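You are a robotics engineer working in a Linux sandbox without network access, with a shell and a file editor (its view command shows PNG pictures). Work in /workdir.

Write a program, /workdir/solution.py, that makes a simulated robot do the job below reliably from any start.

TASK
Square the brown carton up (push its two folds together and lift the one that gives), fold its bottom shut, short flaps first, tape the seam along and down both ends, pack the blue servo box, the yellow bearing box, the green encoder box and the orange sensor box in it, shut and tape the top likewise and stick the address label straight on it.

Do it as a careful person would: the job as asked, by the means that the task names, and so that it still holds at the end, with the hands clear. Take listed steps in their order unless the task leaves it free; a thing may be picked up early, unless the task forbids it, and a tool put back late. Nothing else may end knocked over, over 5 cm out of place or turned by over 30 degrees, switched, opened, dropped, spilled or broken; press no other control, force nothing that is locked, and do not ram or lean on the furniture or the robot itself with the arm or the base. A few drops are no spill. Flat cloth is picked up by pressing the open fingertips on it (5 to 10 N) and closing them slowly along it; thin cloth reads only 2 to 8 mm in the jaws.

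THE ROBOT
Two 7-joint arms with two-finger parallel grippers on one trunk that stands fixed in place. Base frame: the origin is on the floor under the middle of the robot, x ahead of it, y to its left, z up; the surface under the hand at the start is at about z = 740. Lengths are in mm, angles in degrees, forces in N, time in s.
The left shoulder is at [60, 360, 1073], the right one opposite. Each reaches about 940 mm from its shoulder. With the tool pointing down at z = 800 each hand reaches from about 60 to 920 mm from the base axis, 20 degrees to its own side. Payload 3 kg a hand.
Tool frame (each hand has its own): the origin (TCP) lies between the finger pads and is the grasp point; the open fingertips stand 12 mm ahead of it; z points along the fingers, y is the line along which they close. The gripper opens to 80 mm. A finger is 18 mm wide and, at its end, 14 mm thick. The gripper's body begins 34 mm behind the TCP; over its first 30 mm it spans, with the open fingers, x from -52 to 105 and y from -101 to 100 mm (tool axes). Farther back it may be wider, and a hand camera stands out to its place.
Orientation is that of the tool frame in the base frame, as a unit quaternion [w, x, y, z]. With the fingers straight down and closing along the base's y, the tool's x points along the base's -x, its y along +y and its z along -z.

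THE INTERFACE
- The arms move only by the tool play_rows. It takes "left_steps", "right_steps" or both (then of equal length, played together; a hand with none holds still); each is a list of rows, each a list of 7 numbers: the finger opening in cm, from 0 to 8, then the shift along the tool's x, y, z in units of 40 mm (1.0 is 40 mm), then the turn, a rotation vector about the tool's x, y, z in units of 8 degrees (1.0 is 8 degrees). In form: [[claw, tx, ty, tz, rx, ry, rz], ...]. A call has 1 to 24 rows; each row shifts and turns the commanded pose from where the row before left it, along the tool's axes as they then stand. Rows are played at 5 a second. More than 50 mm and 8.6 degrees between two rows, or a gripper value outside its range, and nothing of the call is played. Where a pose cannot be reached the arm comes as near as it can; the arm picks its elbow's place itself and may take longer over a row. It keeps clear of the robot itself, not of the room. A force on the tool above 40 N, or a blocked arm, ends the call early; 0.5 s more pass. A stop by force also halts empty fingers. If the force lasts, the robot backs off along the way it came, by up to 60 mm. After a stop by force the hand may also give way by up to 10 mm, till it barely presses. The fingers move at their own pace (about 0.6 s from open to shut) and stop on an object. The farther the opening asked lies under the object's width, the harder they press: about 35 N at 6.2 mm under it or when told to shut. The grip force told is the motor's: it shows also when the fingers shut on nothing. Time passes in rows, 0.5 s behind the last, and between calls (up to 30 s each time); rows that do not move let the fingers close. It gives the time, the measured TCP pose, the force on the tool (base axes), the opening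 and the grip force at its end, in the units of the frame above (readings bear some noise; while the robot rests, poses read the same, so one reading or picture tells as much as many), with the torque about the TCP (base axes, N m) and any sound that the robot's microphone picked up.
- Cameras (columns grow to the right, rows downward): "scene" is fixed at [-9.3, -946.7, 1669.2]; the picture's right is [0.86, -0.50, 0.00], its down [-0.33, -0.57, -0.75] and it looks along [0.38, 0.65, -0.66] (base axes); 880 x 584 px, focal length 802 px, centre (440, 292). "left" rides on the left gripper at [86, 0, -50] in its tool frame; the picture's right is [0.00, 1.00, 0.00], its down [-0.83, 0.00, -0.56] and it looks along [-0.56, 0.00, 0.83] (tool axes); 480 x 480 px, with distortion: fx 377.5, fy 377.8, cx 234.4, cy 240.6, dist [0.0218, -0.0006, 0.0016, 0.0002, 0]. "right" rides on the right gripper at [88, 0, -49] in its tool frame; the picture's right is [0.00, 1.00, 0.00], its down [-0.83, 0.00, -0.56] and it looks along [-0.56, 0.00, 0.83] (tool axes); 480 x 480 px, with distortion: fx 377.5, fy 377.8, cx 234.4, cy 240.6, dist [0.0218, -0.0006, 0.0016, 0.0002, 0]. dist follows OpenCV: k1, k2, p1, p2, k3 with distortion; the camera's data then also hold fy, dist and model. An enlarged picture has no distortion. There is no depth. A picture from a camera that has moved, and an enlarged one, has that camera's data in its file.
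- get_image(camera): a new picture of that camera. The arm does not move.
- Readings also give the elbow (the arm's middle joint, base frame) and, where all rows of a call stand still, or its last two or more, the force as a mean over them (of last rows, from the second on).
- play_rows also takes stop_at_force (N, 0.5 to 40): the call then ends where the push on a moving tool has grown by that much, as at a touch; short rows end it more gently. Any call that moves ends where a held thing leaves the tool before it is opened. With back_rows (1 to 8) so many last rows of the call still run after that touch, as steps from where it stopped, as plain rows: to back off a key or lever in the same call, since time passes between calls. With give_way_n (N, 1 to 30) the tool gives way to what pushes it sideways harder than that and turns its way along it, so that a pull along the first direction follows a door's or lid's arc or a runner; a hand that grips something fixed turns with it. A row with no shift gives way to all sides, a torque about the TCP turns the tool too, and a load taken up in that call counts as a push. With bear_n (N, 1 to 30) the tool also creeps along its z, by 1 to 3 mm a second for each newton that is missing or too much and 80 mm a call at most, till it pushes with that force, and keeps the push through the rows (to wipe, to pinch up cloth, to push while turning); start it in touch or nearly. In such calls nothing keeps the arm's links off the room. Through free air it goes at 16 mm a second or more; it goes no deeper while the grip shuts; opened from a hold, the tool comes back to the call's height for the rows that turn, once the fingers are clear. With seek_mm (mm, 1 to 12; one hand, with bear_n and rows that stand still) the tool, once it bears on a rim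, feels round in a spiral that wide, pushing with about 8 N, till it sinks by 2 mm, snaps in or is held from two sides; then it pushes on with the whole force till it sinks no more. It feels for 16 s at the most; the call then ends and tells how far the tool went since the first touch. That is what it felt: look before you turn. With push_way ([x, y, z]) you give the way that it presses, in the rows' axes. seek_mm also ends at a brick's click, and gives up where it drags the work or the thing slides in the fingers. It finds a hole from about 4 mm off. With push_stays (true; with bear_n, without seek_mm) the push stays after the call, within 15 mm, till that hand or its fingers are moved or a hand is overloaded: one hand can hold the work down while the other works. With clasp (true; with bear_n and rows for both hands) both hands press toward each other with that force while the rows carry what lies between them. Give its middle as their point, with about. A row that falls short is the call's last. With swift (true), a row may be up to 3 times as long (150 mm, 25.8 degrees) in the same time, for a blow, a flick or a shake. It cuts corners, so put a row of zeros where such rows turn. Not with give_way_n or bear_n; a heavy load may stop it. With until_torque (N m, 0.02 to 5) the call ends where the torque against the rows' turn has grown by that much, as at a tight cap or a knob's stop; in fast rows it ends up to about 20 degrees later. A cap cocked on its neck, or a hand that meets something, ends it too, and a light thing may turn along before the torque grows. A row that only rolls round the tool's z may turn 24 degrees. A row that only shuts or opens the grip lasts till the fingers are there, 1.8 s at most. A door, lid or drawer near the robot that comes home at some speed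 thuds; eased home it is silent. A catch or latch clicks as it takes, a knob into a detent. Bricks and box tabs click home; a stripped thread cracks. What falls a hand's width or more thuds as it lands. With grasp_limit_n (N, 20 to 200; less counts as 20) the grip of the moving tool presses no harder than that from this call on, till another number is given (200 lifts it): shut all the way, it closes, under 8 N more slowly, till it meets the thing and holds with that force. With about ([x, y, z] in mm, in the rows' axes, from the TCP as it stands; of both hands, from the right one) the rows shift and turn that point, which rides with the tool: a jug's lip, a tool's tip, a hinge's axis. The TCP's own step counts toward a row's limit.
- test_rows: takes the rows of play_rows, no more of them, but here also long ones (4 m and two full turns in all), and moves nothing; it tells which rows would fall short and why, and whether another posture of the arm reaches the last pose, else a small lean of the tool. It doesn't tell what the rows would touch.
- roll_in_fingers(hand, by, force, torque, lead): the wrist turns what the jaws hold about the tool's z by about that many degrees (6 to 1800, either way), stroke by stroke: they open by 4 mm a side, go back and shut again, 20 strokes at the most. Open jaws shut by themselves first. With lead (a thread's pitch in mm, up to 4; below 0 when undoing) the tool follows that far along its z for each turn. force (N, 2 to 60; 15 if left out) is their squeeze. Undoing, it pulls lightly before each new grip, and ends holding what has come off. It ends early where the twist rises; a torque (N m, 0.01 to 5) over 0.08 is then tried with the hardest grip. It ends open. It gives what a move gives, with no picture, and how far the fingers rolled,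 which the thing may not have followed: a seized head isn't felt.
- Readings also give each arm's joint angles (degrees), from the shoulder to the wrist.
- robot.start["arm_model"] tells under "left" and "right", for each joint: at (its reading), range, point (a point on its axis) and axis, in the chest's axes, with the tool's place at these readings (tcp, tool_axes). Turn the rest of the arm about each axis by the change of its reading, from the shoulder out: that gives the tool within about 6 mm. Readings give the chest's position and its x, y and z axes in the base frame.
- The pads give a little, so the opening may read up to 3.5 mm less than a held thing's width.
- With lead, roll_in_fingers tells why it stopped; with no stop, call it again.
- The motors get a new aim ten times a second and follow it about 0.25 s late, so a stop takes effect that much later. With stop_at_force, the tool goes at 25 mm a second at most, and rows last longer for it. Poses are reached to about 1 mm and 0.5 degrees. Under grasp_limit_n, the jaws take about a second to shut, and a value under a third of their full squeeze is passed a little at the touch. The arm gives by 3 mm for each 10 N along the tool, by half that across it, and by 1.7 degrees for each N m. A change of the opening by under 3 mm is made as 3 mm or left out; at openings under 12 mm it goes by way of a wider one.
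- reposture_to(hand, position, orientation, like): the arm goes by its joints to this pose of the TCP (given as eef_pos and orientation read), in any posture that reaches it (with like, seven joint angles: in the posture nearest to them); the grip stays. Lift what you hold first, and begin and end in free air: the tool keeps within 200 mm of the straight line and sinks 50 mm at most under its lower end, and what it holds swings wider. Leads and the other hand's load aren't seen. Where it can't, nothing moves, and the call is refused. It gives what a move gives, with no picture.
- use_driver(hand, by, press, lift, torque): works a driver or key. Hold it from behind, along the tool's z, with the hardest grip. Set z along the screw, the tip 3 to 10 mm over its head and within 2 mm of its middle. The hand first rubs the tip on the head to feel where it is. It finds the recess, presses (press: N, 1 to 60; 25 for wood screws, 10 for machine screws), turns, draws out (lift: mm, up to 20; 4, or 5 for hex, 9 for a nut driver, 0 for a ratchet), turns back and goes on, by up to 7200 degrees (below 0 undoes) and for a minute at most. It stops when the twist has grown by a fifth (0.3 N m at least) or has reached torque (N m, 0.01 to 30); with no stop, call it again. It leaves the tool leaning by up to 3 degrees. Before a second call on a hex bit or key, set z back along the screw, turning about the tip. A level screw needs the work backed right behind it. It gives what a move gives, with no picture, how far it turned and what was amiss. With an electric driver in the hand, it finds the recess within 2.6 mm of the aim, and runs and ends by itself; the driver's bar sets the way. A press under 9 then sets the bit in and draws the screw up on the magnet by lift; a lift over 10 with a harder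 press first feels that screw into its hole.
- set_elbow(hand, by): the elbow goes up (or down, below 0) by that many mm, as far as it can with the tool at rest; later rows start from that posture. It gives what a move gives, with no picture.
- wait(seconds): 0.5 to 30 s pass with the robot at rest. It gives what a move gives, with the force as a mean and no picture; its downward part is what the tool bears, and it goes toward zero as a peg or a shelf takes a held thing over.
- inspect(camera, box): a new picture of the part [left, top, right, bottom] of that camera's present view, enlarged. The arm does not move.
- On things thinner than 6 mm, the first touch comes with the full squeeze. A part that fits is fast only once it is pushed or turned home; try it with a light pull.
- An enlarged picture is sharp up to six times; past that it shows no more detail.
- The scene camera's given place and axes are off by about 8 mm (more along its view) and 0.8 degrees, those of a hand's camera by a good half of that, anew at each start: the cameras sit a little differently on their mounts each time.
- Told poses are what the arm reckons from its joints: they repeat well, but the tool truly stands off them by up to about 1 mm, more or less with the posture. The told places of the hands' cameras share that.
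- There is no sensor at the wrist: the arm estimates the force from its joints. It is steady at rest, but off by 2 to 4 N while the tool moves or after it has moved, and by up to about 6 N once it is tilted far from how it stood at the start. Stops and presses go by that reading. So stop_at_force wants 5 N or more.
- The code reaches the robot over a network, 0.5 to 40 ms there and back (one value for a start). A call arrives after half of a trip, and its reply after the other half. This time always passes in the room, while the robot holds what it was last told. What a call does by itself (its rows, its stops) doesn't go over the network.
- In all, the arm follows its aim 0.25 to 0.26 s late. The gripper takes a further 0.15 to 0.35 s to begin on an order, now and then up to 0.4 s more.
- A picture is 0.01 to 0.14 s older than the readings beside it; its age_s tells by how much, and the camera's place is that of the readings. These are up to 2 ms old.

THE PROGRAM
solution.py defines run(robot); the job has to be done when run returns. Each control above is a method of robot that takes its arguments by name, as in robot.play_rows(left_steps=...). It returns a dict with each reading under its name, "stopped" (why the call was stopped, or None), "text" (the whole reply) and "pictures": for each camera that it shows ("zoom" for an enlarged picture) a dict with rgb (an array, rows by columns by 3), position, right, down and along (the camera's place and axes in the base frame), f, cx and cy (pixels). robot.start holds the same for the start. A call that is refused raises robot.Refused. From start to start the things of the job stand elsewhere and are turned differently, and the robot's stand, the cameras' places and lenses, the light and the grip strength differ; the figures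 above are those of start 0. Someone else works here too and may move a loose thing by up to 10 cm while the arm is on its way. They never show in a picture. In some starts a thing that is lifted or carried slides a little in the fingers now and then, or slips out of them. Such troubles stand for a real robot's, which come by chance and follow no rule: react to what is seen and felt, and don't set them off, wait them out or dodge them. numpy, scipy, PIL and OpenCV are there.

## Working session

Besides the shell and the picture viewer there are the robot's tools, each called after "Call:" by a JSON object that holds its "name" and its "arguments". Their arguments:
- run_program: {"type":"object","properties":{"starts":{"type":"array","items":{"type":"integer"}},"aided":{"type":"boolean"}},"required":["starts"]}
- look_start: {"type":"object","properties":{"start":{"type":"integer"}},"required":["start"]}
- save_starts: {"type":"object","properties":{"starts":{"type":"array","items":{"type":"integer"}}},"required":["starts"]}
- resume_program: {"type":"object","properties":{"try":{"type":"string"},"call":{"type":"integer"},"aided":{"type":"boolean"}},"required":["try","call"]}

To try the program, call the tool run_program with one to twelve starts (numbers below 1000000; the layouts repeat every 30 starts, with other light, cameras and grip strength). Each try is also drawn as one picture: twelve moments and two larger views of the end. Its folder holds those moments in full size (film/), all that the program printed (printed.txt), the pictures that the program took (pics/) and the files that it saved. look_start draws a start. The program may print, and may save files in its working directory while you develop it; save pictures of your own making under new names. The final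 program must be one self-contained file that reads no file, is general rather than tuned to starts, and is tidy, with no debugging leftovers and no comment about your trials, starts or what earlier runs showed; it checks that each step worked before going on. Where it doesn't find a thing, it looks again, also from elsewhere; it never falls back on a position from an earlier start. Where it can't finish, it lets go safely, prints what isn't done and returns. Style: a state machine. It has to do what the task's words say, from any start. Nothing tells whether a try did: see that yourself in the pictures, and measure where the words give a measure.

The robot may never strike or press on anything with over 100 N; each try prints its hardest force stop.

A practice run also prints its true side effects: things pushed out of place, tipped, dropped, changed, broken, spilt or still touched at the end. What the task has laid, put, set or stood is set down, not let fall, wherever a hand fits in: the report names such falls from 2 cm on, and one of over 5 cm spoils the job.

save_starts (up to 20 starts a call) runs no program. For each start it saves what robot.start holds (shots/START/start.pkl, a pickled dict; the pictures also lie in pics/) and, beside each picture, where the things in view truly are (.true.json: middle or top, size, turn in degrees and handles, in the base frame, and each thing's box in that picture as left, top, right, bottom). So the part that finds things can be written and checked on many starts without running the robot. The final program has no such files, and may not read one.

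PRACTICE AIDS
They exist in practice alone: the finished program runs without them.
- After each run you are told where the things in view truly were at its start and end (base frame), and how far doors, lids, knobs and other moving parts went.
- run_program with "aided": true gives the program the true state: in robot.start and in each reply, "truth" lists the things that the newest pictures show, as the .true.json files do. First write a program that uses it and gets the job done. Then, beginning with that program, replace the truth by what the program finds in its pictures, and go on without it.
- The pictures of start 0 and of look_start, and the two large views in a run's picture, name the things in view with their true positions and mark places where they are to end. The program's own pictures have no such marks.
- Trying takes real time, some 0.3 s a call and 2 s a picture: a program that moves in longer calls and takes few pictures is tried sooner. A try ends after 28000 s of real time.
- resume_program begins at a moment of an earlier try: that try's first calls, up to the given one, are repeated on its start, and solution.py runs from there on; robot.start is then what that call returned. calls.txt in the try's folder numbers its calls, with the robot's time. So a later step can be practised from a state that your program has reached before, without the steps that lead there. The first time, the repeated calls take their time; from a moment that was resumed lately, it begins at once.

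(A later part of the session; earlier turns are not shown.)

```bash
cd /workdir; sed -n 330,700p src/job.py
```

```text
        """Bends the short flaps well past shut, so that they spring back no further than that.

        The empty carton would slide from one hand, so both push, each with its inner finger.
        """
        carton = self.carton

        def pushing(hand, inward, up):
            return carton.point(SIGN[hand] * (164 - inward), 0, SHORT_HINGE + 12 + up), down(carton.heading - 90), 80

        self.arms.both(pushing, [(-30, 120), (-15, 50)])
        self.arms.both(pushing, [(10, 48), (28, 30), (34, 4), (32, -14), (27, -30)], step=10, rest=1)
        self.arms.wait(6)
        self.arms.both(pushing, [(28, -10), (25, 10), (10, 30), (-10, 50)], step=10)
        self.arms.both(pushing, [(-20, 110)])
        self.carton = carton.with_flap(0, 88).with_flap(1, 88)
        return "survey"

    def fold_short_flap(self):
        """The same for one short flap of the packed carton."""
        carton, r = self.carton, tilted(way(self.carton.heading + 90), 10)
        which = 0 if carton.flaps[0] < SHUT else 1

        def pushing(inward, up):
            return (*placed(carton.point((1, -1)[which] * (END - inward), 0, SHORT_HINGE + up), r, TIP_FAR_EDGE), 0)

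        self.arms.settle("right", PARK["right"])
        self.arms.go("left", pushing(-35, 140), pushing(-25, 72))
        path = [(-14, 72), (5, 70), (28, 58), (46, 32), (54, 4), (52, -15), (38, -38)]
        self.arms.go("left", *[pushing(*point) for point in path], step=10, rest=1)
        self.arms.wait(5)
        self.arms.go("left", *[pushing(*point) for point in ((49, -24), (56, -8), (58, 10))], step=12)
        self.arms.go("left", pushing(58, 140))
        self.carton = carton.with_flap(which, 88)
        return "survey"

    def fold_long_flaps(self):
        """Presses both long flaps shut for a while; they spring back about half way."""
        carton, lean = self.carton, 22

        def pushing(hand, radius, angle, gap=2, back=0):
            out = way(carton.heading + 90) * SIGN[hand]

            def ray(a):
                return Z * cosd(a) - out * sind(a)

            reach = ray(angle) * radius if angle >= -lean else ray(angle) * 81 - ray(-lean) * (81 - radius)
            point = carton.point(0, SIDE * SIGN[hand], LONG_HINGE) + reach + gap * ray(angle - 90) + back * ray(-lean)
            return (*placed(point, tilted(out, -lean), TIP_FAR_EDGE if angle < 68 else TIP_CAMERA_EDGE), 70)

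        first = min(carton.flaps[2:]) - 16
        self.arms.both(pushing, [(62, first, 2, 100)])
        self.arms.both(pushing, [(62, first)], step=20)
        angles = [a for a in (-55, -40, -22, 0, 15, 30, 45, 60, 75) if a > first + 6]
        self.arms.both(pushing, [(np.interp(a, [0, 60, 75], [62, 48, 34]), a) for a in angles], step=10)
        self.arms.both(pushing, [(30, 90), (30, 90, -4)], step=3, rest=1)
        self.arms.wait(4)
        self.arms.both(pushing, [(35, 70), (50, 45), (60, 20, 10), (60, 0, 20, 80)], step=15)
        self.carton = replace(carton, flaps=(88, 88, 50, 50))
        return "survey"

    def spread_long_flaps(self):
        """Bends the long flaps outward, which makes room for a hand in the carton."""
        carton = self.carton

        def pushing(hand, radius, angle, gap=1.5):
            out = way(carton.heading + 90) * SIGN[hand]
            point = carton.point(0, SIGN[hand] * (SIDE + radius * sind(angle) - gap * cosd(angle)),
                                 LONG_HINGE + radius * cosd(angle) + gap * sind(angle))
            return (*placed(point, tilted(out, -15), TIP_CAMERA_EDGE if angle < 50 else TIP_FAR_EDGE), 70)

        self.arms.both(pushing, [(140, 0, 16), (60, 0, 16)])
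        self.arms.both(pushing, [(60, angle) for angle in (0, 15, 30, 45, 60, 75, 92)], step=10, rest=1)
        self.arms.wait(3)
        self.arms.both(pushing, [(60, 65), (60, 40), (70, 20, 10), (130, 0, 0)], step=15)
        self.carton = replace(carton, flaps=(0, 0, -52, -52))
        return "survey"

    # ------------------------------------------------------------ taping

    @staticmethod
    def at_gun(gun, pitch=0, lift=0):
        """The hand's pose on a gun that is tipped up on its nose by pitch."""
        nose, axes = gun.centre + gun.axes @ GUN_NOSE + Z * lift, gun.axes @ rot(Y, pitch)
        return nose + axes @ (GUN_GRIP[0] - GUN_NOSE), axes @ GUN_GRIP[1]

    def see_gun(self, spot):
        """Looks at a spot with the hand turned both ways, which cancels what is left of the camera's error."""
        return find_gun([self.look("right", spot - way(yaw) * 60 + Z * 370, spot, yaw) for yaw in (100, -80)])

    def take_gun(self):
        """Tips the gun up on its nose before lifting it: held flat, it would droop in the jaws."""
        spots = (vec(435, -535, 770), vec(435, -430, 770), vec(520, -640, 770))
        gun = next(filter(None, map(self.see_gun, spots)), None)
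        if gun is None:
            raise Trouble("the tape gun is not to be seen")
        self.arms.settle("right", self.at_gun(gun, 0, 220), [-45, 0, 35, 150, 60, 40, -70])
        self.arms.go("right", self.at_gun(gun, 0, 50), rest=1)
        self.look_closely(gun)
        self.arms.go("right", (*self.at_gun(gun, 0, 40), 42))
        if self.arms.go("right", self.at_gun(gun), step=5, stop_at_force=10):
            raise Trouble("something is in the way of the fingers")
        if abs(self.arms.grip("right", 0) - gun.size[1]) > 3:
            raise Trouble("the fingers missed the handle")
        self.holding, self.gun_home = "gun", self.gun_home or gun
        self.arms.go("right", *[self.at_gun(gun, pitch) for pitch in range(5, 61, 5)], step=20)
        self.arms.go("right", self.at_gun(gun, 60, 200), step=20)
        return "tape"

    def return_gun(self):
        gun = self.gun_home
        self.arms.go("right", self.at_gun(gun, 60, 220), self.at_gun(gun, 60, 20), step=30)
        self.arms.go("right", self.at_gun(gun, 60, 1), step=8)
        self.arms.go("right", *[self.at_gun(gun, pitch, 1) for pitch in (*range(55, 0, -5), 2, 0)], step=20, rest=1)
        self.arms.grip("right", 42)
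        self.holding = None
        self.arms.go("right", self.at_gun(gun, 10, 10), self.at_gun(gun, 30, 180))
        return "survey"

    def tape(self):
        """Rolls the tape up the far end, along the seam and down the near end, while the left hand holds the flaps."""
        arms, carton, lid = self.arms, self.carton, self.carton.point(0, 0, LID)
        toward, left = -way(carton.heading), way(carton.heading + 90)

        def rolling(along, up, lean, aside=0):
            shaft = -Z * cosd(lean) - toward * sind(lean)
            axes = frame(-left, shaft)
            return lid + toward * along + Z * up - left * aside + axes @ (GUN_GRIP[0] - ROLLER), axes @ GUN_GRIP[1]

        def roll(*path, step=6):
            arms.go("right", *[rolling(*point) for point in path], step=step, turn=4, rest=1)

        clear = rolling(-140, 110, 10, 130)
        arms.go("right", clear)
        arms.settle("right", clear, [-35, 30, 36, 95, 57, 100, 55])
        hold, r = lid + toward * 92 + Z * 12, tilted(toward, -8)
        arms.settle("left", (hold + Z * 150 + left * 60, r), [55, 25, -15, 105, 10, 55, 80])
        arms.go("left", (hold + Z * 110, r, 56), (hold + Z * 65, r))
        arms.go("left", (hold - Z * 6, r), step=10, rest=2)
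        arms.go("right", rolling(-140, 70, 10), rolling(-138, 20, 10))
        roll((-132, -50, 10), step=15)
        roll((-114, -50, 10))
        roll((-110, -5, 10))
        roll((-113, 3, 12), (-113, 9, 17), (-111, 12.5, 21), (-106, 12, 23), (-104, 8.5, 23), (-95, 8, 23))
        arms.shift("left", Z * 30, step=10)
        hold, r = lid + left * 63, tilted(left, -32)
        arms.go("left", (hold + Z * 60 + left * 40, r, 40), placed(hold + Z * 15, r, TIP_CAMERA_EDGE))
        arms.go("left", placed(hold - Z * 8, r, TIP_CAMERA_EDGE), step=6, rest=2)
        roll((-70, 7.5, 25), (-25, 7, 32), step=8)
        arms.settle("right", arms.aim["right"], [-5, 0, -3, 138, 57, 105, 0])
        roll((0, 6.5, 35), (60, 6, 45), (106, 4, 56), step=8)
        roll((114, 5, 64), (120, 3, 72), (125, 0, 78), (131, -3, 82), (132, -10, 82))
        roll((126, -12, 82), (121, -13, 82), (119, -52, 80))
        roll((135, -50, 75))
        arms.shift("left", Z * 25, step=15)
        arms.go("left", (hold + Z * 150 + left * 60, tilted(left, 5)))
        roll((140, -45, 50), (150, -40, 35), (160, 0, 25), (160, 40, 20), (160, 80, 10))
        self.carton = replace(carton, flaps=TAPED_DOWN)
        return "return_gun"

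    def check_tape(self):
        """The tape has to lie all along the seam and well down both ends."""
        carton, seam, tails = self.carton, [], []
        for hand, end in SIGN.items():
            view = self.look(hand, carton.point(215 * end, 110 * end, 290), carton.point(90 * end, 0, 40))
            seam.append(taped_places(view, carton, [(ahead, LID) for ahead in range(-100, 101, 10)]))
            tails.append(taped_places(view, carton, [(end * (END + 3), LID - below) for below in range(12, 41, 4)]))
        if not (np.any(seam, axis=0).all() and np.all(tails)):
            print("check_tape: the tape falls short")
            return self.before_taping()
        self.taped.append(carton.stance)
        return "survey"

    # ------------------------------------------------------------ packing

    def see_boxes(self, spot):
        """Looks at a spot from three sides. Notes the boxes that lie in the carton, and gives the others."""
        self.arms.settle("left", PARK["left"])
        outlines = [Outlines(self.look("right", spot + offset, spot, 0))
                    for offset in (vec(-100, -35, 310), vec(0, -150, 310), vec(80, -65, 330))]
        seen = {name: find_box(outlines, name) for name in BOX_SIZES if name not in self.packed}
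        self.packed.update({name: box for name, box in seen.items() if box and self.carton.holds(box)})
        return {name: box for name, box in seen.items() if box and name not in self.packed}

    def count_boxes(self):
        if self.box:
            self.see_boxes(self.carton.centre)
        return "pick_box" if len(self.packed) < len(BOX_SIZES) else "survey"

    @staticmethod
    def at_box(box, side, lift=0):
        return at_height(box.centre, box.top - BOX_DEPTH + lift), tilted(way(side), BOX_TILT)

    def grips(self, boxes):
        """The ways to take one of the boxes, the best first: the box, the camera's side and the width in the jaws."""
        feeder = Solid(at_height(self.label.centre + self.label.axes[:, 0] * 34, TABLE), self.label.axes, vec(145, 120, 152), [])
        carton = Solid(self.carton.centre, rot(Z, self.carton.heading), vec(228, 296, 256), [])
        ranked = []
        for order, box in enumerate(boxes.values()):
            obstacles = [feeder, carton] + [other for other in boxes.values() if other is not box]
            for across, turn in itertools.product(np.argsort(abs(box.axes[2]))[:2], (90, -90)):
                side, width = wrap(heading_of(box.axes[:, across]) + turn + 90) - 90, box.size[across]
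                p, r = self.at_box(box, side)
                hand = p + hand_outline(width + 22) @ r.T
                room = min(obstacle.distance(hand).min() for obstacle in obstacles)
                failed = sum(np.linalg.norm(centre - box.centre) < 10 and abs(side - old) < 30 for centre, old in self.blocked)
                if -200 < side < 20:
                    ranked.append(((failed, -min(room, 3), order, abs(side)), (box, side, width)))
        return [grip for _, grip in sorted(ranked, key=lambda each: each[0])]

    def pick_box(self):
        arms = self.arms
        spots = (vec(390, 135, 770), vec(370, 270, 770), vec(520, 0, 770), vec(330, -60, 770), vec(430, -420, 770))
        boxes = next(filter(None, map(self.see_boxes, spots)), None)
        if not boxes:
            raise Trouble("no further box is to be seen")
        box, side, width = self.grips(boxes)[0]
        self.blocked.append((box.centre, side))
        arms.settle("right", self.at_box(box, side, 200))
        arms.go("right", self.at_box(box, side, 60), rest=1)
        self.look_closely(box)
        arms.go("right", (*self.at_box(box, side, 35), width + 22))
        arms.go("right", self.at_box(box, side), step=4, stop_at_force=7)
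        if arms.pose("right")[0][2] > box.top + 2:
            raise Trouble("something is in the way of the fingers")
        if abs(arms.grip("right", 0, limit=25) - width) > 5:
            raise Trouble("the fingers missed the box")
        self.blocked.pop()
        self.holding, self.box = "box", (box, side, width)
        arms.go("right", self.at_box(box, side, 60), step=15)
        arms.go("right", self.at_box(box, side, 210), step=30)
        return "stow_box"

    def set_box_down(self, pose):
        """Lowers the box till it is felt to stand, about at this pose of the hand, and lets go."""
        arms, (p, r) = self.arms, pose
        if abs(arms.opening("right") - self.box[2]) > 5:
            raise Trouble("the box has slipped")
        if not arms.go("right", (p + Z * 14, r), step=10, stop_at_force=10):
            arms.go("right", (p - Z * 14, r), step=3, stop_at_force=7)
        if arms.pose("right")[0][2] > p[2] + 16:
            raise Trouble("something is in the way of the box")
        arms.grip("right", self.box[2] + 12)
        self.holding = None
        arms.go("right", (at_height(p, 990), r), step=15)

    def stow_box(self):
        """The hand is nearly as wide as the carton is long, so the boxes go into two stacks across its middle."""
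        carton, (box, side, _) = self.carton, self.box

        def floor(column):
            spot = carton.point(0, 39 * column, 0)
            under = [each.top for each in self.packed.values() if each.distance(at_height(spot, each.centre[2])) < 22]
            return max(under, default=TABLE + 7.5)

        column = min((-1, 1), key=floor)
        start, spot = self.arms.aim["right"][0], carton.point(0, 39 * column, 0)
        swing = carton.heading - 180 - 90 * column - side
        self.arms.go("right", *[(at_height(start + (spot - start) * done, 990), tilted(way(side + swing * done), BOX_TILT))
                                for done in np.linspace(0, 1, 7)], step=30)
        clear_of_flap = [25, -15, -5, 153, 52, 42, 69] if column > 0 else [-8, -9, 35, 143, -27, 65, -47]
        self.arms.settle("right", self.arms.aim["right"], clear_of_flap)
        height = 2 * (box.top - box.centre[2])
        self.set_box_down((at_height(spot, floor(column) + height - BOX_DEPTH), self.arms.aim["right"][1]))
        return "survey"

    def return_box(self):
        box, side, _ = self.box
        self.arms.settle("right", self.at_box(box, side, 230))
        self.set_box_down(self.at_box(box, side))
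        return "survey"

    # ------------------------------------------------------------ the label

    @staticmethod
    def at_label(tip, ahead, pitch):
        """The pose whose fingertips are at tip, one over the other, pointing ahead and pitched down."""
        return placed(tip, frame(ahead * cosd(pitch) - Z * sind(pitch), np.cross(ahead, Z)), TIP)

    def take_label(self):
        """Pinches the end of the label that stands out over its feeder, and peels it off."""
        arms, spot = self.arms, self.label.centre
        arms.settle("left", PARK["left"])
        eyes = (vec(-40, -110, 300), vec(-100, -20, 265))
        label = find_label([self.look("right", spot + eye, spot, 0) for eye in eyes], spot, 130)
        if label is None:
            raise Trouble("the label is not to be seen")
        ahead = way(label.heading)
        p, r = self.at_label(label.centre - ahead * 19 + Z * 6, ahead, 42)
        back = -r[:, 2]
        arms.go("right", (vec(450, -50, 1080), down(90)), (p + back * 60 + Z * 100, r, 40), (p + back * 40, r))
        arms.go("right", (p, r), step=10, rest=1)
        arms.grip("right", 0)
        self.holding = "label"
        arms.go("right", (p + back * 10 + Z * 15, r), (p + back * 25 + Z * 40, r), (p + back * 40 + Z * 60, r), step=5)
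        arms.go("right", (at_height(p + back * 40, 1000), r))
        return "stick_label"

    def stick_label(self):
        """Lays the label lengthwise on a long flap, its free end first, and presses it on."""
        arms, carton = self.arms, self.carton

        def laying(behind, up):
            return self.at_label(carton.point(behind - 35, LABEL_SIDE, LID + up), -way(carton.heading), 70)

        arms.go("right", laying(10, 160))
        arms.settle("right", laying(10, 160))
        arms.go("right", laying(10, 75), step=20)
        path = ((13, 66), (26, 57), (36, 50), (44, 41), (49, 30), (52, 16))
        arms.go("right", *[laying(*point) for point in path], step=5, rest=1)
        arms.grip("right", 14)
        self.holding = None
        arms.go("right", laying(60, 13), laying(72, 15), laying(72, 60), step=4)
        middle, r = carton.point(0, LABEL_SIDE, LID + 12), down(carton.heading - 90)
        for opening in (0, 26, 50):
            arms.go("right", (middle + Z * 12, r, opening), step=20, rest=3)
            arms.go("right", (middle - Z * 8, r), step=2, stop_at_force=8)
            arms.go("right", (middle + Z * 12, r), step=12)
        arms.shift("right", Z * 120)
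        return "survey"

    def check_label(self):
        carton = self.carton
        spot = carton.point(0, LABEL_SIDE, LID)
        eyes = (vec(-80, -40, 300), vec(10, -130, 300))
        label = find_label([self.look("right", spot + eye, spot, 0) for eye in eyes], spot, 70)
        if label is None:
            return "take_label"
        askew = abs(wrap(label.heading - carton.heading, 180))
        print("The carton is packed, taped and labelled." if askew < 6 else f"Not done: the label is {askew:.0f} degrees askew.")
        return "done"


def run(robot):
    Job(robot).run()
```

```bash
cd /workdir; cat src/sight.py
```

```text
# ---------------------------------------------------------------- cameras

COLOURS = {"red": (1, 10, 0.5), "orange": (20, 5, 0.68), "yellow": (42, 7, 0.68),    # hue, its spread, least saturation
           "green": (125, 25, 0.35), "blue": (219, 14, 0.5)}


class View:
    """A hand camera's picture, with the camera's place and colours put right."""

    def __init__(self, picture, mount=np.zeros(6), gains=np.ones(3)):
        self.picture, self.gains = picture, gains
        self.rgb = np.asarray(picture["rgb"], np.uint8)
        self.focal = vec(picture["f"], picture.get("fy", picture["f"]))
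        self.middle = vec(picture["cx"], picture["cy"])
        self.dist = vec(*picture.get("dist", [0] * 5))
        self.place(mount)

    def place(self, mount):
        told = np.column_stack([self.picture[axis] for axis in ("right", "down", "along")])
        self.axes = told @ Rotation.from_rotvec(np.radians(mount[3:])).as_matrix()
        self.eye = vec(*self.picture["position"]) + told @ mount[:3]

    def project(self, points):
        q = (points - self.eye) @ self.axes
        xy = np.clip(q[..., :2] / np.maximum(q[..., 2:], 1), -2, 2)
        k1, k2, p1, p2, _ = self.dist
        r2 = (xy * xy).sum(-1, keepdims=True)
        skew = 2 * (xy @ vec(p2, p1))[..., None]
        return (xy * (1 + r2 * (k1 + r2 * k2) + skew) + r2 * vec(p2, p1)) * self.focal + self.middle

    def bearings(self, pixels):
        """Unit rays through pixels, in the camera's axes."""
        matrix = np.array([[self.focal[0], 0, self.middle[0]], [0, self.focal[1], self.middle[1]], [0, 0, 1]])
        xy = cv2.undistortPoints(np.array(pixels, float).reshape(-1, 1, 2), matrix, self.dist).reshape(-1, 2)
        rays = np.column_stack([xy, np.ones(len(xy))])
        return rays / np.linalg.norm(rays, axis=1, keepdims=True)

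    def on_level(self, pixels, z):
        rays = self.bearings(pixels) @ self.axes.T
        return self.eye + rays * (z - self.eye[2]) / np.minimum(rays[:, 2:], -1e-3)

    def clear(self, pixels):
        """Which pixels lie in the picture and off the open fingers."""
        u, v = pixels[..., 0], pixels[..., 1]
        return (u > 4) & (u < 475) & (v > 4) & (v < 475) & ((v < 335) | (abs(u - 237) < 105))

    def mask(self, colour):
        smooth = cv2.GaussianBlur((self.rgb * self.gains).astype(np.float32), (0, 0), 1)
        hue, saturation, value = cv2.split(cv2.cvtColor(smooth, cv2.COLOR_RGB2HSV))
        if colour == "white":
            return (saturation < 0.22) & (value > 1.1 * np.median(value))
        middle, spread, least = COLOURS[colour]
        return (abs(wrap(hue - middle)) < spread) & (saturation > least) & (value > 40)

    def patches(self, colour):
        """The middle pixels of the largest patches of a colour."""
        mask = cv2.morphologyEx(self.mask(colour).astype(np.uint8), cv2.MORPH_CLOSE, np.ones((7, 7)))
        contours = sorted(cv2.findContours(mask, cv2.RETR_EXTERNAL, cv2.CHAIN_APPROX_SIMPLE)[0], key=cv2.contourArea)
        return [cv2.minAreaRect(c)[0] for c in contours[::-1][:6] if cv2.contourArea(c) > 120]


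def colour_gains(views):
    """The gains that give the wood of the table its own colour in these views."""
    pixels = np.concatenate([view.rgb[::4, ::4].reshape(-1, 3) for view in views]) + 1.0
    tints = pixels / pixels[:, 1:2]
    wood = (tints[:, 0] > 1.02) & (abs(tints[:, 2] - 0.66) < 0.26) & (pixels[:, 1] > 50)
    return vec(1.24, 1, 0.66) / np.median(tints[wood], axis=0)


def mount_errors(views, level):
    """How each camera sits off its told place, from features that several views share.

    views: pairs of a hand and a View. level: the height of a printed face that they show.
    Gives a shift and a turn in the camera's axes for each hand, and how many features agree on that face.
    """
    sift = cv2.SIFT_create(contrastThreshold=0.02, enable_precise_upscale=True)
    features = []
    for _, view in views:
        keys, marks = sift.detectAndCompute(cv2.cvtColor(view.rgb, cv2.COLOR_RGB2GRAY), None)
        pixels = np.array([key.pt for key in keys])
        keep = view.clear(pixels)
        features.append((view, view.bearings(pixels[keep]), marks[keep]))
    pairs = []
    for (a, rays_a, marks_a), (b, rays_b, marks_b) in itertools.combinations(features, 2):
        good = [m for m, second in cv2.BFMatcher().knnMatch(marks_a, marks_b, k=2) if m.distance < 0.75 * second.distance]
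        pairs.append((a, b, rays_a[[m.queryIdx for m in good]], rays_b[[m.trainIdx for m in good]]))

    def crossings(mounts):
        """For each pair of rays: by how many pixels they miss each other, how far over the level, and at what angle."""
        for hand, view in views:
            view.place(mounts.reshape(2, 6)[HANDS.index(hand)])
        out = []
        for a, b, rays_a, rays_b in pairs:
            u, v, base = rays_a @ a.axes.T, rays_b @ b.axes.T, b.eye - a.eye
            across, normal_u, normal_v = np.cross(u, v), np.cross(base, u), np.cross(base, v)
            miss = across @ base / np.sqrt((normal_u ** 2 + normal_v ** 2).sum(1)) * a.focal[0]
            sine = np.linalg.norm(across, axis=1) + 1e-9
            out.append([miss, a.eye[2] + u[:, 2] * (normal_v * across).sum(1) / sine ** 2 - level, sine])
        return np.concatenate(out, axis=1)

    def misfit(mounts):
        miss, over, sine = crossings(mounts)
        return np.r_[miss * weight / max(scale, 2), (over * sine * weight)[on_level] / 2, mounts / spread]

    spread = np.tile([3.5, 3.5, 6, 0.35, 0.35, 0.35], 2)
    mounts = np.zeros(12)
    for scale in (8, 3, 1, 0.6, 0.6, 0.6):
        miss, over, sine = crossings(mounts)
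        weight = 1 / (1 + (miss / scale) ** 2)
        on_level = (abs(over) < 10) & (sine > 0.25) & (weight > 0.2) & (scale < 3)
        if on_level.any():
            on_level &= abs(over - np.median(over[on_level])) < 4
        mounts = least_squares(misfit, mounts).x
    return dict(zip(HANDS, mounts.reshape(2, 6))), int(on_level.sum())


# ---------------------------------------------------------------- the things

SHORT_HINGE, LONG_HINGE, LID = 47.5, 51.0, 53.0    # heights over the middle of the walls
END, SIDE = 112.0, 82.0                            # from the middle to the short and the long walls
SURE, LIKELY = 0.5, 0.36                           # shares of a shape's edges that show in the pictures
BOX_SIZES = {"green": (62, 42, 34), "blue": (70, 45, 40), "orange": (48, 48, 36), "yellow": (52, 52, 28)}
GUN_HUB, ROLLER, GUN_NOSE = vec(124.5, 25.5, 24.5), vec(229.5, -34, 0), vec(240.5, -34, -26)
FEEDER_TOP = TABLE + 75.5
TAPED_DOWN = (90.0,) * 4


@dataclass
class Carton:
    """The carton as seen. stance is "lying" (flat too), "bottom up", "on end" or "upright".

    Lying, heading runs from its left fold to its right one and shear is its walls' angle.
    Standing, heading runs along the seam and flaps are the angles of the upper flaps, 0 when
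    straight and 90 when shut: the short ones ahead and behind, the long ones left and right.
    """
    stance: str
    x: float
    y: float
    heading: float
    shear: float = 90.0
    flaps: tuple = (0.0, 0.0, 0.0, 0.0)

    @property
    def centre(self):
        height = {"lying": 3 + 80 * sind(self.shear), "bottom up": 131, "on end": 114, "upright": 52.5}
        return vec(self.x, self.y, TABLE + height[self.stance])

    def point(self, ahead, left, up):
        return self.centre + way(self.heading) * ahead + way(self.heading + 90) * left + Z * up

    def near(self, station, distance, angle):
        x, y, heading = station
        return math.hypot(self.x - x, self.y - y) < distance and abs(wrap(self.heading - heading)) < angle

    def holds(self, thing):
        """Whether a thing lies between the walls."""
        return all(abs((thing.centre - self.centre) @ rot(Z, self.heading)) < (END - 10, SIDE - 10, SHORT_HINGE))

    def moved(self, x, y, turn):
        return replace(self, x=self.x + x, y=self.y + y, heading=self.heading + turn)

    def toward(self, station, done=1):
        return self.moved(*done * (vec(*station) - (self.x, self.y, self.heading)))

    def with_flap(self, which, angle):
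        return replace(self, flaps=(*self.flaps[:which], angle, *self.flaps[which + 1:]))

    def shape(self):
        """The outer faces of the walls and flaps, and their edges."""
        ahead, left = way(self.heading), way(self.heading + 90)
        length, width, tube, lower = {
            "lying": (ahead, ahead * cosd(self.shear) + Z * sind(self.shear), left, 0),
            "on end": (Z, left, ahead, 90),
            "bottom up": (ahead, left, Z, 0),
            "upright": (ahead, left, Z, 90)}[self.stance]
        panels, edges = [], []
        for i, upper in enumerate(self.flaps):
            along, half, toward, hinge = (width, 80, length, SHORT_HINGE) if i < 2 else (length, 110, width, LONG_HINGE)
            toward = toward * (1, -1)[i % 2]
            out = unit(toward - along * (toward @ along))
            middle = self.centre + toward * (190 - half) + out * 2
            span = along * (half + 3.5 * sind(self.shear))
            corner = middle + out * 1.5 - span - tube * hinge
            panels.append((corner, 2 * span, 2 * hinge * tube))
            if i >= 2:
                edges += [(p, p + 2 * hinge * tube) for p in (corner, corner + 2 * span)]
            for end, angle in ((tube, upper), (-tube, lower)):
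                flap = (end * cosd(angle) - out * sind(angle)) * 80.5
                root = middle + end * hinge + (out * cosd(angle) + end * sind(angle)) * 1.5
                a, b = root - along * (half - 1), root + along * (half - 1)
                panels.append((a, b - a, flap))
                edges += [(a, a + flap), (b, b + flap)]
                edges += [(a, b)] * int(abs(angle) > 25) + [(a + flap, b + flap)] * int(i < 2 or angle < 90)
        return panels, edges


@dataclass
class Solid:
    """A rigid thing: a block of this size, with further edges (marks) given in its own axes."""
    centre: np.ndarray
    axes: np.ndarray
    size: np.ndarray
    marks: list

    @property
    def heading(self):
        return heading_of(self.axes[:, 0])

    @property
    def top(self):
        return self.centre[2] + abs(self.axes[2]) @ self.size / 2

    def moved(self, x, y, turn):
        return replace(self, centre=self.centre + vec(x, y, 0), axes=rot(Z, turn) @ self.axes)

    def shape(self):
        sides = (self.axes * self.size).T
        corner = self.centre - sides.sum(0) / 2
        panels, edges = [], [self.centre + mark @ self.axes.T for mark in self.marks]
        for a, b, c in (np.roll(sides, i, axis=0) for i in range(3)):
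            panels += [(corner, a, b), (corner + c, a, b)]
            edges += [(p, p + c) for p in (corner, corner + a, corner + b, corner + a + b)]
        return panels, edges

    def distance(self, points):
        """How far points are from the block; below 0 inside it."""
        beyond = abs((points - self.centre) @ self.axes) - self.size / 2
        return np.linalg.norm(np.maximum(beyond, 0), axis=-1) + np.minimum(beyond.max(-1), 0)


def loop(points):
    points = np.array(points, float)
    return list(np.stack([points, np.roll(points, 1, axis=0)], axis=1))


def circle(x, y, z, radius):
    return loop([vec(x, y, z) + way(angle) * radius for angle in range(0, 360, 20)])


def rectangle(x, y, z):
    return loop([(x, y, z), (x, -y, z), (-x, -y, z), (-x, y, z)])


def box_model(name):
    size = vec(*BOX_SIZES[name])
    return Solid(np.zeros(3), np.eye(3), size, rectangle(*size * vec(0.405, 0.325, 0.5)))


def gun_model():
    """The handle, with the rings of the roll and the roller. x runs toward the roller, z is up as it lies."""
    rings = circle(*GUN_HUB, 37) + circle(*GUN_HUB, 54.5) + circle(*ROLLER[:2], 25, 12.5)
    return Solid(np.zeros(3), np.eye(3), vec(128, 21, 26), rings + rectangle(60, 6.5, 14))


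# ---------------------------------------------------------------- fitting outlines

class Outlines:
    """For each pixel of a view and each of 12 directions, how far off the nearest edge of that direction is."""

    def __init__(self, view):
        self.view = view
        light = cv2.GaussianBlur(np.log(view.rgb.astype(np.float32) + 30), (0, 0), 0.9)
        tint = light - light.mean(2, keepdims=True)
        layers = np.dstack([light.mean(2), 1.5 * cv2.GaussianBlur(tint, (0, 0), 0.8)])
        dx, dy = (cv2.Sobel(layers, cv2.CV_32F, *order) / 8 for order in ((1, 0), (0, 1)))
        across = np.arctan2(2 * (dx * dy).sum(2), (dx * dx - dy * dy).sum(2)) / 2
        strength = np.sqrt((dx * dx + dy * dy).sum(2))
        slopes = [np.clip(strength * f(across) * 20000, -2e4, 2e4).astype(np.int16) for f in (np.cos, np.sin)]
        edges = cv2.Canny(*slopes, 300, 560, L2gradient=True) > 0
        self.distance = np.array([cv2.distanceTransform(
            (~edges | (abs(wrap(np.degrees(across) + 90 - 15 * k, 180)) > 17)).astype(np.uint8), cv2.DIST_L2, 5)
            for k in range(12)])

    def gaps(self, points, tangents):
        """How many pixels off the picture shows edges like those at these points, and which points are in sight."""
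        pixels = self.view.project(points)
        run = self.view.project(points + tangents) - pixels
        k = np.rint(np.degrees(np.arctan2(run[..., 1], run[..., 0])) / 15).astype(int) % 12
        u, v = np.moveaxis(np.clip(pixels, 0, 478), -1, 0)
        i, j = v.astype(int), u.astype(int)
        upper, lower = (self.distance[k, row, j] * (j + 1 - u) + self.distance[k, row, j + 1] * (u - j) for row in (i, i + 1))
        return upper * (i + 1 - v) + lower * (v - i), self.view.clear(pixels)

    def support(self, points, tangents, blur):
        """From 0 to 1, how well the picture shows edges at these points. Points out of sight get 0.3."""
        gaps, in_sight = self.gaps(points, tangents)
        return np.where(in_sight, 1 / (1 + (gaps / blur) ** 2), 0.3)


def seen_edges(shape, eye, spacing):
    """Points on those edges of a shape that none of its panels hides from the eye, and their directions.

    shape: the panels, each as a corner and two sides, and the edges, each as its two ends.
    """
    panels, edges = (np.array(part) for part in shape)
    points, tangents = [], []
    for a, b in edges:
        count = max(1, round(np.linalg.norm(b - a) / spacing))
        points.append(a + (b - a) * (np.arange(count)[:, None] + 0.5) / count)
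        tangents.append(np.tile(unit(b - a), (count, 1)))
    points, tangents = np.concatenate(points), np.concatenate(tangents)
    into = np.linalg.inv(np.stack([panels[:, 1], panels[:, 2], np.cross(panels[:, 1], panels[:, 2])], axis=2))
    start = np.einsum("pij,npj->npi", into, points[:, None] - panels[:, 0])
    rays = (eye - points) / np.linalg.norm(eye - points, axis=1, keepdims=True)
    rays = np.einsum("pij,nj->npi", into, rays)
    reach = -start[..., 2] / (rays[..., 2] + 1e-15)
    hit = start[..., :2] + rays[..., :2] * reach[..., None]
    hidden = ((reach > 1) & (abs(hit - 0.5) < 0.5).all(2)).any(1)
    return points[~hidden], tangents[~hidden]


def evidence(outlines, shape):
    """How much speaks for a shape, in mm of edge, and the share of its edges in sight that show."""
    gaps = [each.gaps(*seen_edges(shape, each.view.eye, 4)) for each in outlines]
    support = np.concatenate([1 / (1 + (gap[in_sight] / 1.5) ** 2) for gap, in_sight in gaps])
    return 4 * (support - 0.3).sum(), support.sum() / max(len(support), 30)


def best_moves(outlines, shape, middle, step, reach, swing, count=1):
    """Tries a shape at a grid of level shifts and of turns about its middle. Gives the best, as (x, y, turn)."""
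    size = np.linalg.norm(np.array(shape[1]) - middle, axis=2).max()
    shifts = np.arange(-(reach // step), reach // step + 1) * step
    turns = np.linspace(-swing, swing, 2 * math.ceil(math.radians(swing) * size * 0.6 / step) + 1)
    grid = np.stack(np.meshgrid(shifts, shifts, [0], indexing="ij"), axis=-1)
    score = np.zeros((len(turns), len(shifts), len(shifts)))
    for each in outlines:
        points, tangents = seen_edges(shape, each.view.eye, min(4 + 2.5 * step, size / 5))
        blur = max(1.5, 0.7 * step * each.view.focal[0] / np.linalg.norm(middle - each.view.eye))
        for i, turn in enumerate(turns):
            r = rot(Z, turn)
            score[i] += each.support(middle + (points - middle) @ r.T + grid, tangents @ r.T, blur).sum(-1)
    peaks = np.argwhere(score == maximum_filter(score, 3))
    peaks = sorted(peaks, key=lambda at: -score[tuple(at)])[:count]
    return [(shifts[j], shifts[k], turns[i]) for i, j, k in peaks]


def fitted(outlines, thing, steps):
    """The thing, moved by ever finer steps till its edges lie best on those of the pictures."""
    for step in steps:
        swing = math.degrees(4 * step / np.linalg.norm(np.array(thing.shape()[1]) - thing.centre, axis=2).max())
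        thing = thing.moved(*best_moves(outlines, thing.shape(), thing.centre, step, 3 * step, swing)[0])
    return thing


def find_carton(views, guesses):
    """The carton that explains the pictures best. The first guess is tried near where it stands; failing that,
    all are searched for. Flaps that are guessed to be taped down are taken to be so."""
    outlines = [Outlines(view) for view in views]

    def worth(carton):
        return evidence(outlines, carton.shape())[0]

    def searched(guess, *grid):
        moves = best_moves(outlines, guess.shape(), guess.centre, *grid, count=3)
        return [fitted(outlines, guess.moved(*move), (3, 1.5)) for move in moves]

    def refined(carton):
        expected = carton.flaps
        for steps in ((3, 1.5), (1, 0.4)):
            carton = fitted(outlines, carton, steps)
            if carton.stance == "lying" and carton.shear > 3:
                carton = max((replace(carton, shear=max(2, carton.shear + d)) for d in range(-8, 9)), key=worth)
            elif carton.stance in ("bottom up", "upright") and expected != TAPED_DOWN:
                for i in (2, 3, 0, 1):
                    angles = range(-14, 91, 2) if i < 2 else [*range(-70, 63, 2), 90]
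                    angles = angles if steps[0] > 1 else np.arange(-3, 4) + min(carton.flaps[i], 87)
                    carton = max((carton.with_flap(i, angle) for angle in angles if i < 2 or not 62 < angle < 90),
                                 key=lambda c: worth(c) - min(abs(c.flaps[i] - expected[i]), 50))
        return carton

    found = [refined(guesses[0]), refined(max(searched(guesses[0], 3, 24, 6), key=worth))]
    if evidence(outlines, max(found, key=worth).shape())[1] < SURE:
        rough = [carton for guess in guesses for carton in searched(guess, 8, 128, 36)]
        found += map(refined, sorted(rough, key=worth)[-3:])
    best = max(found, key=worth)
    return best if evidence(outlines, best.shape())[1] > LIKELY else None


def snugged(outlines, solid):
    """The solid, shifted and turned in all directions till its edges lie best on those of the pictures."""
    def changed(by):
        return replace(solid, centre=solid.centre + by[:3], axes=Rotation.from_rotvec(by[3:] / 40).as_matrix() @ solid.axes)

    def misses(by):
        now = changed(by - 50)
        gaps = [each.gaps(now.centre + points @ now.axes.T, tangents @ now.axes.T)[0]
                for each, (points, tangents) in zip(outlines, edges)]
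        return np.concatenate(gaps + [0.1 * (by - 50)])

    for scale in (3, 1.5, 0.8):
        edges = []
        for each in outlines:
            points, tangents = seen_edges(solid.shape(), each.view.eye, 4)
            keep = each.view.clear(each.view.project(points))
            edges.append(((points[keep] - solid.centre) @ solid.axes, tangents[keep] @ solid.axes))
        fit = least_squares(misses, np.full(6, 50.0), loss="cauchy", f_scale=scale, diff_step=0.006, max_nfev=25)
        solid = changed(fit.x - 50)
    return solid


def best_solid(outlines, seeds, swing, reach=15, least=SURE, free=False):
    """Searches round each seed. Gives the best fit if enough of it shows; free lets it rise and tip too."""
    found = [fitted(outlines, seed.moved(*move), (1.2, 0.4)) for seed in seeds
             for move in best_moves(outlines, seed.shape(), seed.centre, 3, reach, swing, count=2)]
    found = [snugged(outlines, solid) for solid in found] if free else found
    best = max(found, key=lambda solid: evidence(outlines, solid.shape())[0], default=None)
    return best if best and evidence(outlines, best.shape())[1] > least else None


def find_gun(views):
    """The gun as it lies on the table, from its red handle and hub."""
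    seeds, level = [], TABLE + 29
    for view in views:
        for hub, handle in itertools.permutations(view.patches("red")[:3], 2):
            hub, handle = view.on_level([hub], level + GUN_HUB[2])[0], view.on_level([handle], level + 14)[0]
            if abs(np.linalg.norm(hub - handle) - np.linalg.norm(GUN_HUB)) < 35:
                axes = rot(Z, heading_of(hub - handle) - heading_of(GUN_HUB))
                seeds.append(replace(gun_model(), centre=hub - axes @ GUN_HUB, axes=axes))
    outlines = [Outlines(view) for view in views]
    gun = best_solid(outlines, seeds, 8)
    return gun and replace(gun, centre=np.mean([fitted([each], gun, (1.2, 0.4)).centre for each in outlines], axis=0))


def find_label(views, spot, reach):
    """The address label, lying flat at the height of a spot and within reach of it."""
    middles = []
    for view in views:
        for pixel in view.patches("white"):
            middle = view.on_level([pixel], spot[2])[0]
            if np.linalg.norm(middle - spot) < reach and all(np.linalg.norm(middle - m) > 8 for m in middles):
                middles.append(middle)
    seeds = [Solid(middle, np.eye(3), vec(75, 50, 0.1), []) for middle in middles]
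    label = best_solid([Outlines(view) for view in views], seeds, 90)
    return label and replace(label, axes=rot(Z, wrap(label.heading, 180)))


def find_box(outlines, name):
    """A box that two of the views show, on whichever face it lies."""
    rays = [(each.view.eye, each.view.axes @ bearing) for each in outlines
            for middle in each.view.patches(name)[:2] for bearing in each.view.bearings([middle])]
    tops = []
    for (a, u), (b, v) in itertools.combinations(rays, 2):
        (s, t), *_ = np.linalg.lstsq(np.column_stack([u, -v]), b - a, rcond=None)
        top = (a + u * s + b + v * t) / 2
        if np.linalg.norm(a + u * s - top) < 8 and abs(top[2] - TABLE - 60) < 55:
            tops.append(top)
    if not tops:
        return None
    top = min(tops, key=lambda p: sum(min(np.linalg.norm(p - q), 30) for q in tops))
    seeds = []
    for axes in (np.eye(3), rot(X, 90), rot(Y, 90)):
        box = replace(box_model(name), axes=axes)
        seeds += [replace(box, centre=at_height(top, max(top[2] + more - box.top, TABLE + box.top))) for more in (0, 8)]
    return best_solid(outlines, seeds, 90, free=True)


def taped_places(view, carton, places):
    """Which places of the seam, each given as (ahead, up), are redder in the view than the card beside them."""
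    points = np.array([[carton.point(ahead, left, up) for left in (-44, -38, -12, -4, 4, 12, 38, 44)] for ahead, up in places])
    light = np.log(cv2.GaussianBlur(view.rgb.astype(np.float32), (0, 0), 1.2) + 8)
    redness = cv2.remap(light[..., 0] - light[..., 1], view.project(points).astype(np.float32), None, cv2.INTER_LINEAR)
    return redness[:, 2:6].mean(1) - redness[:, [0, 1, 6, 7]].mean(1) > 0.07
```

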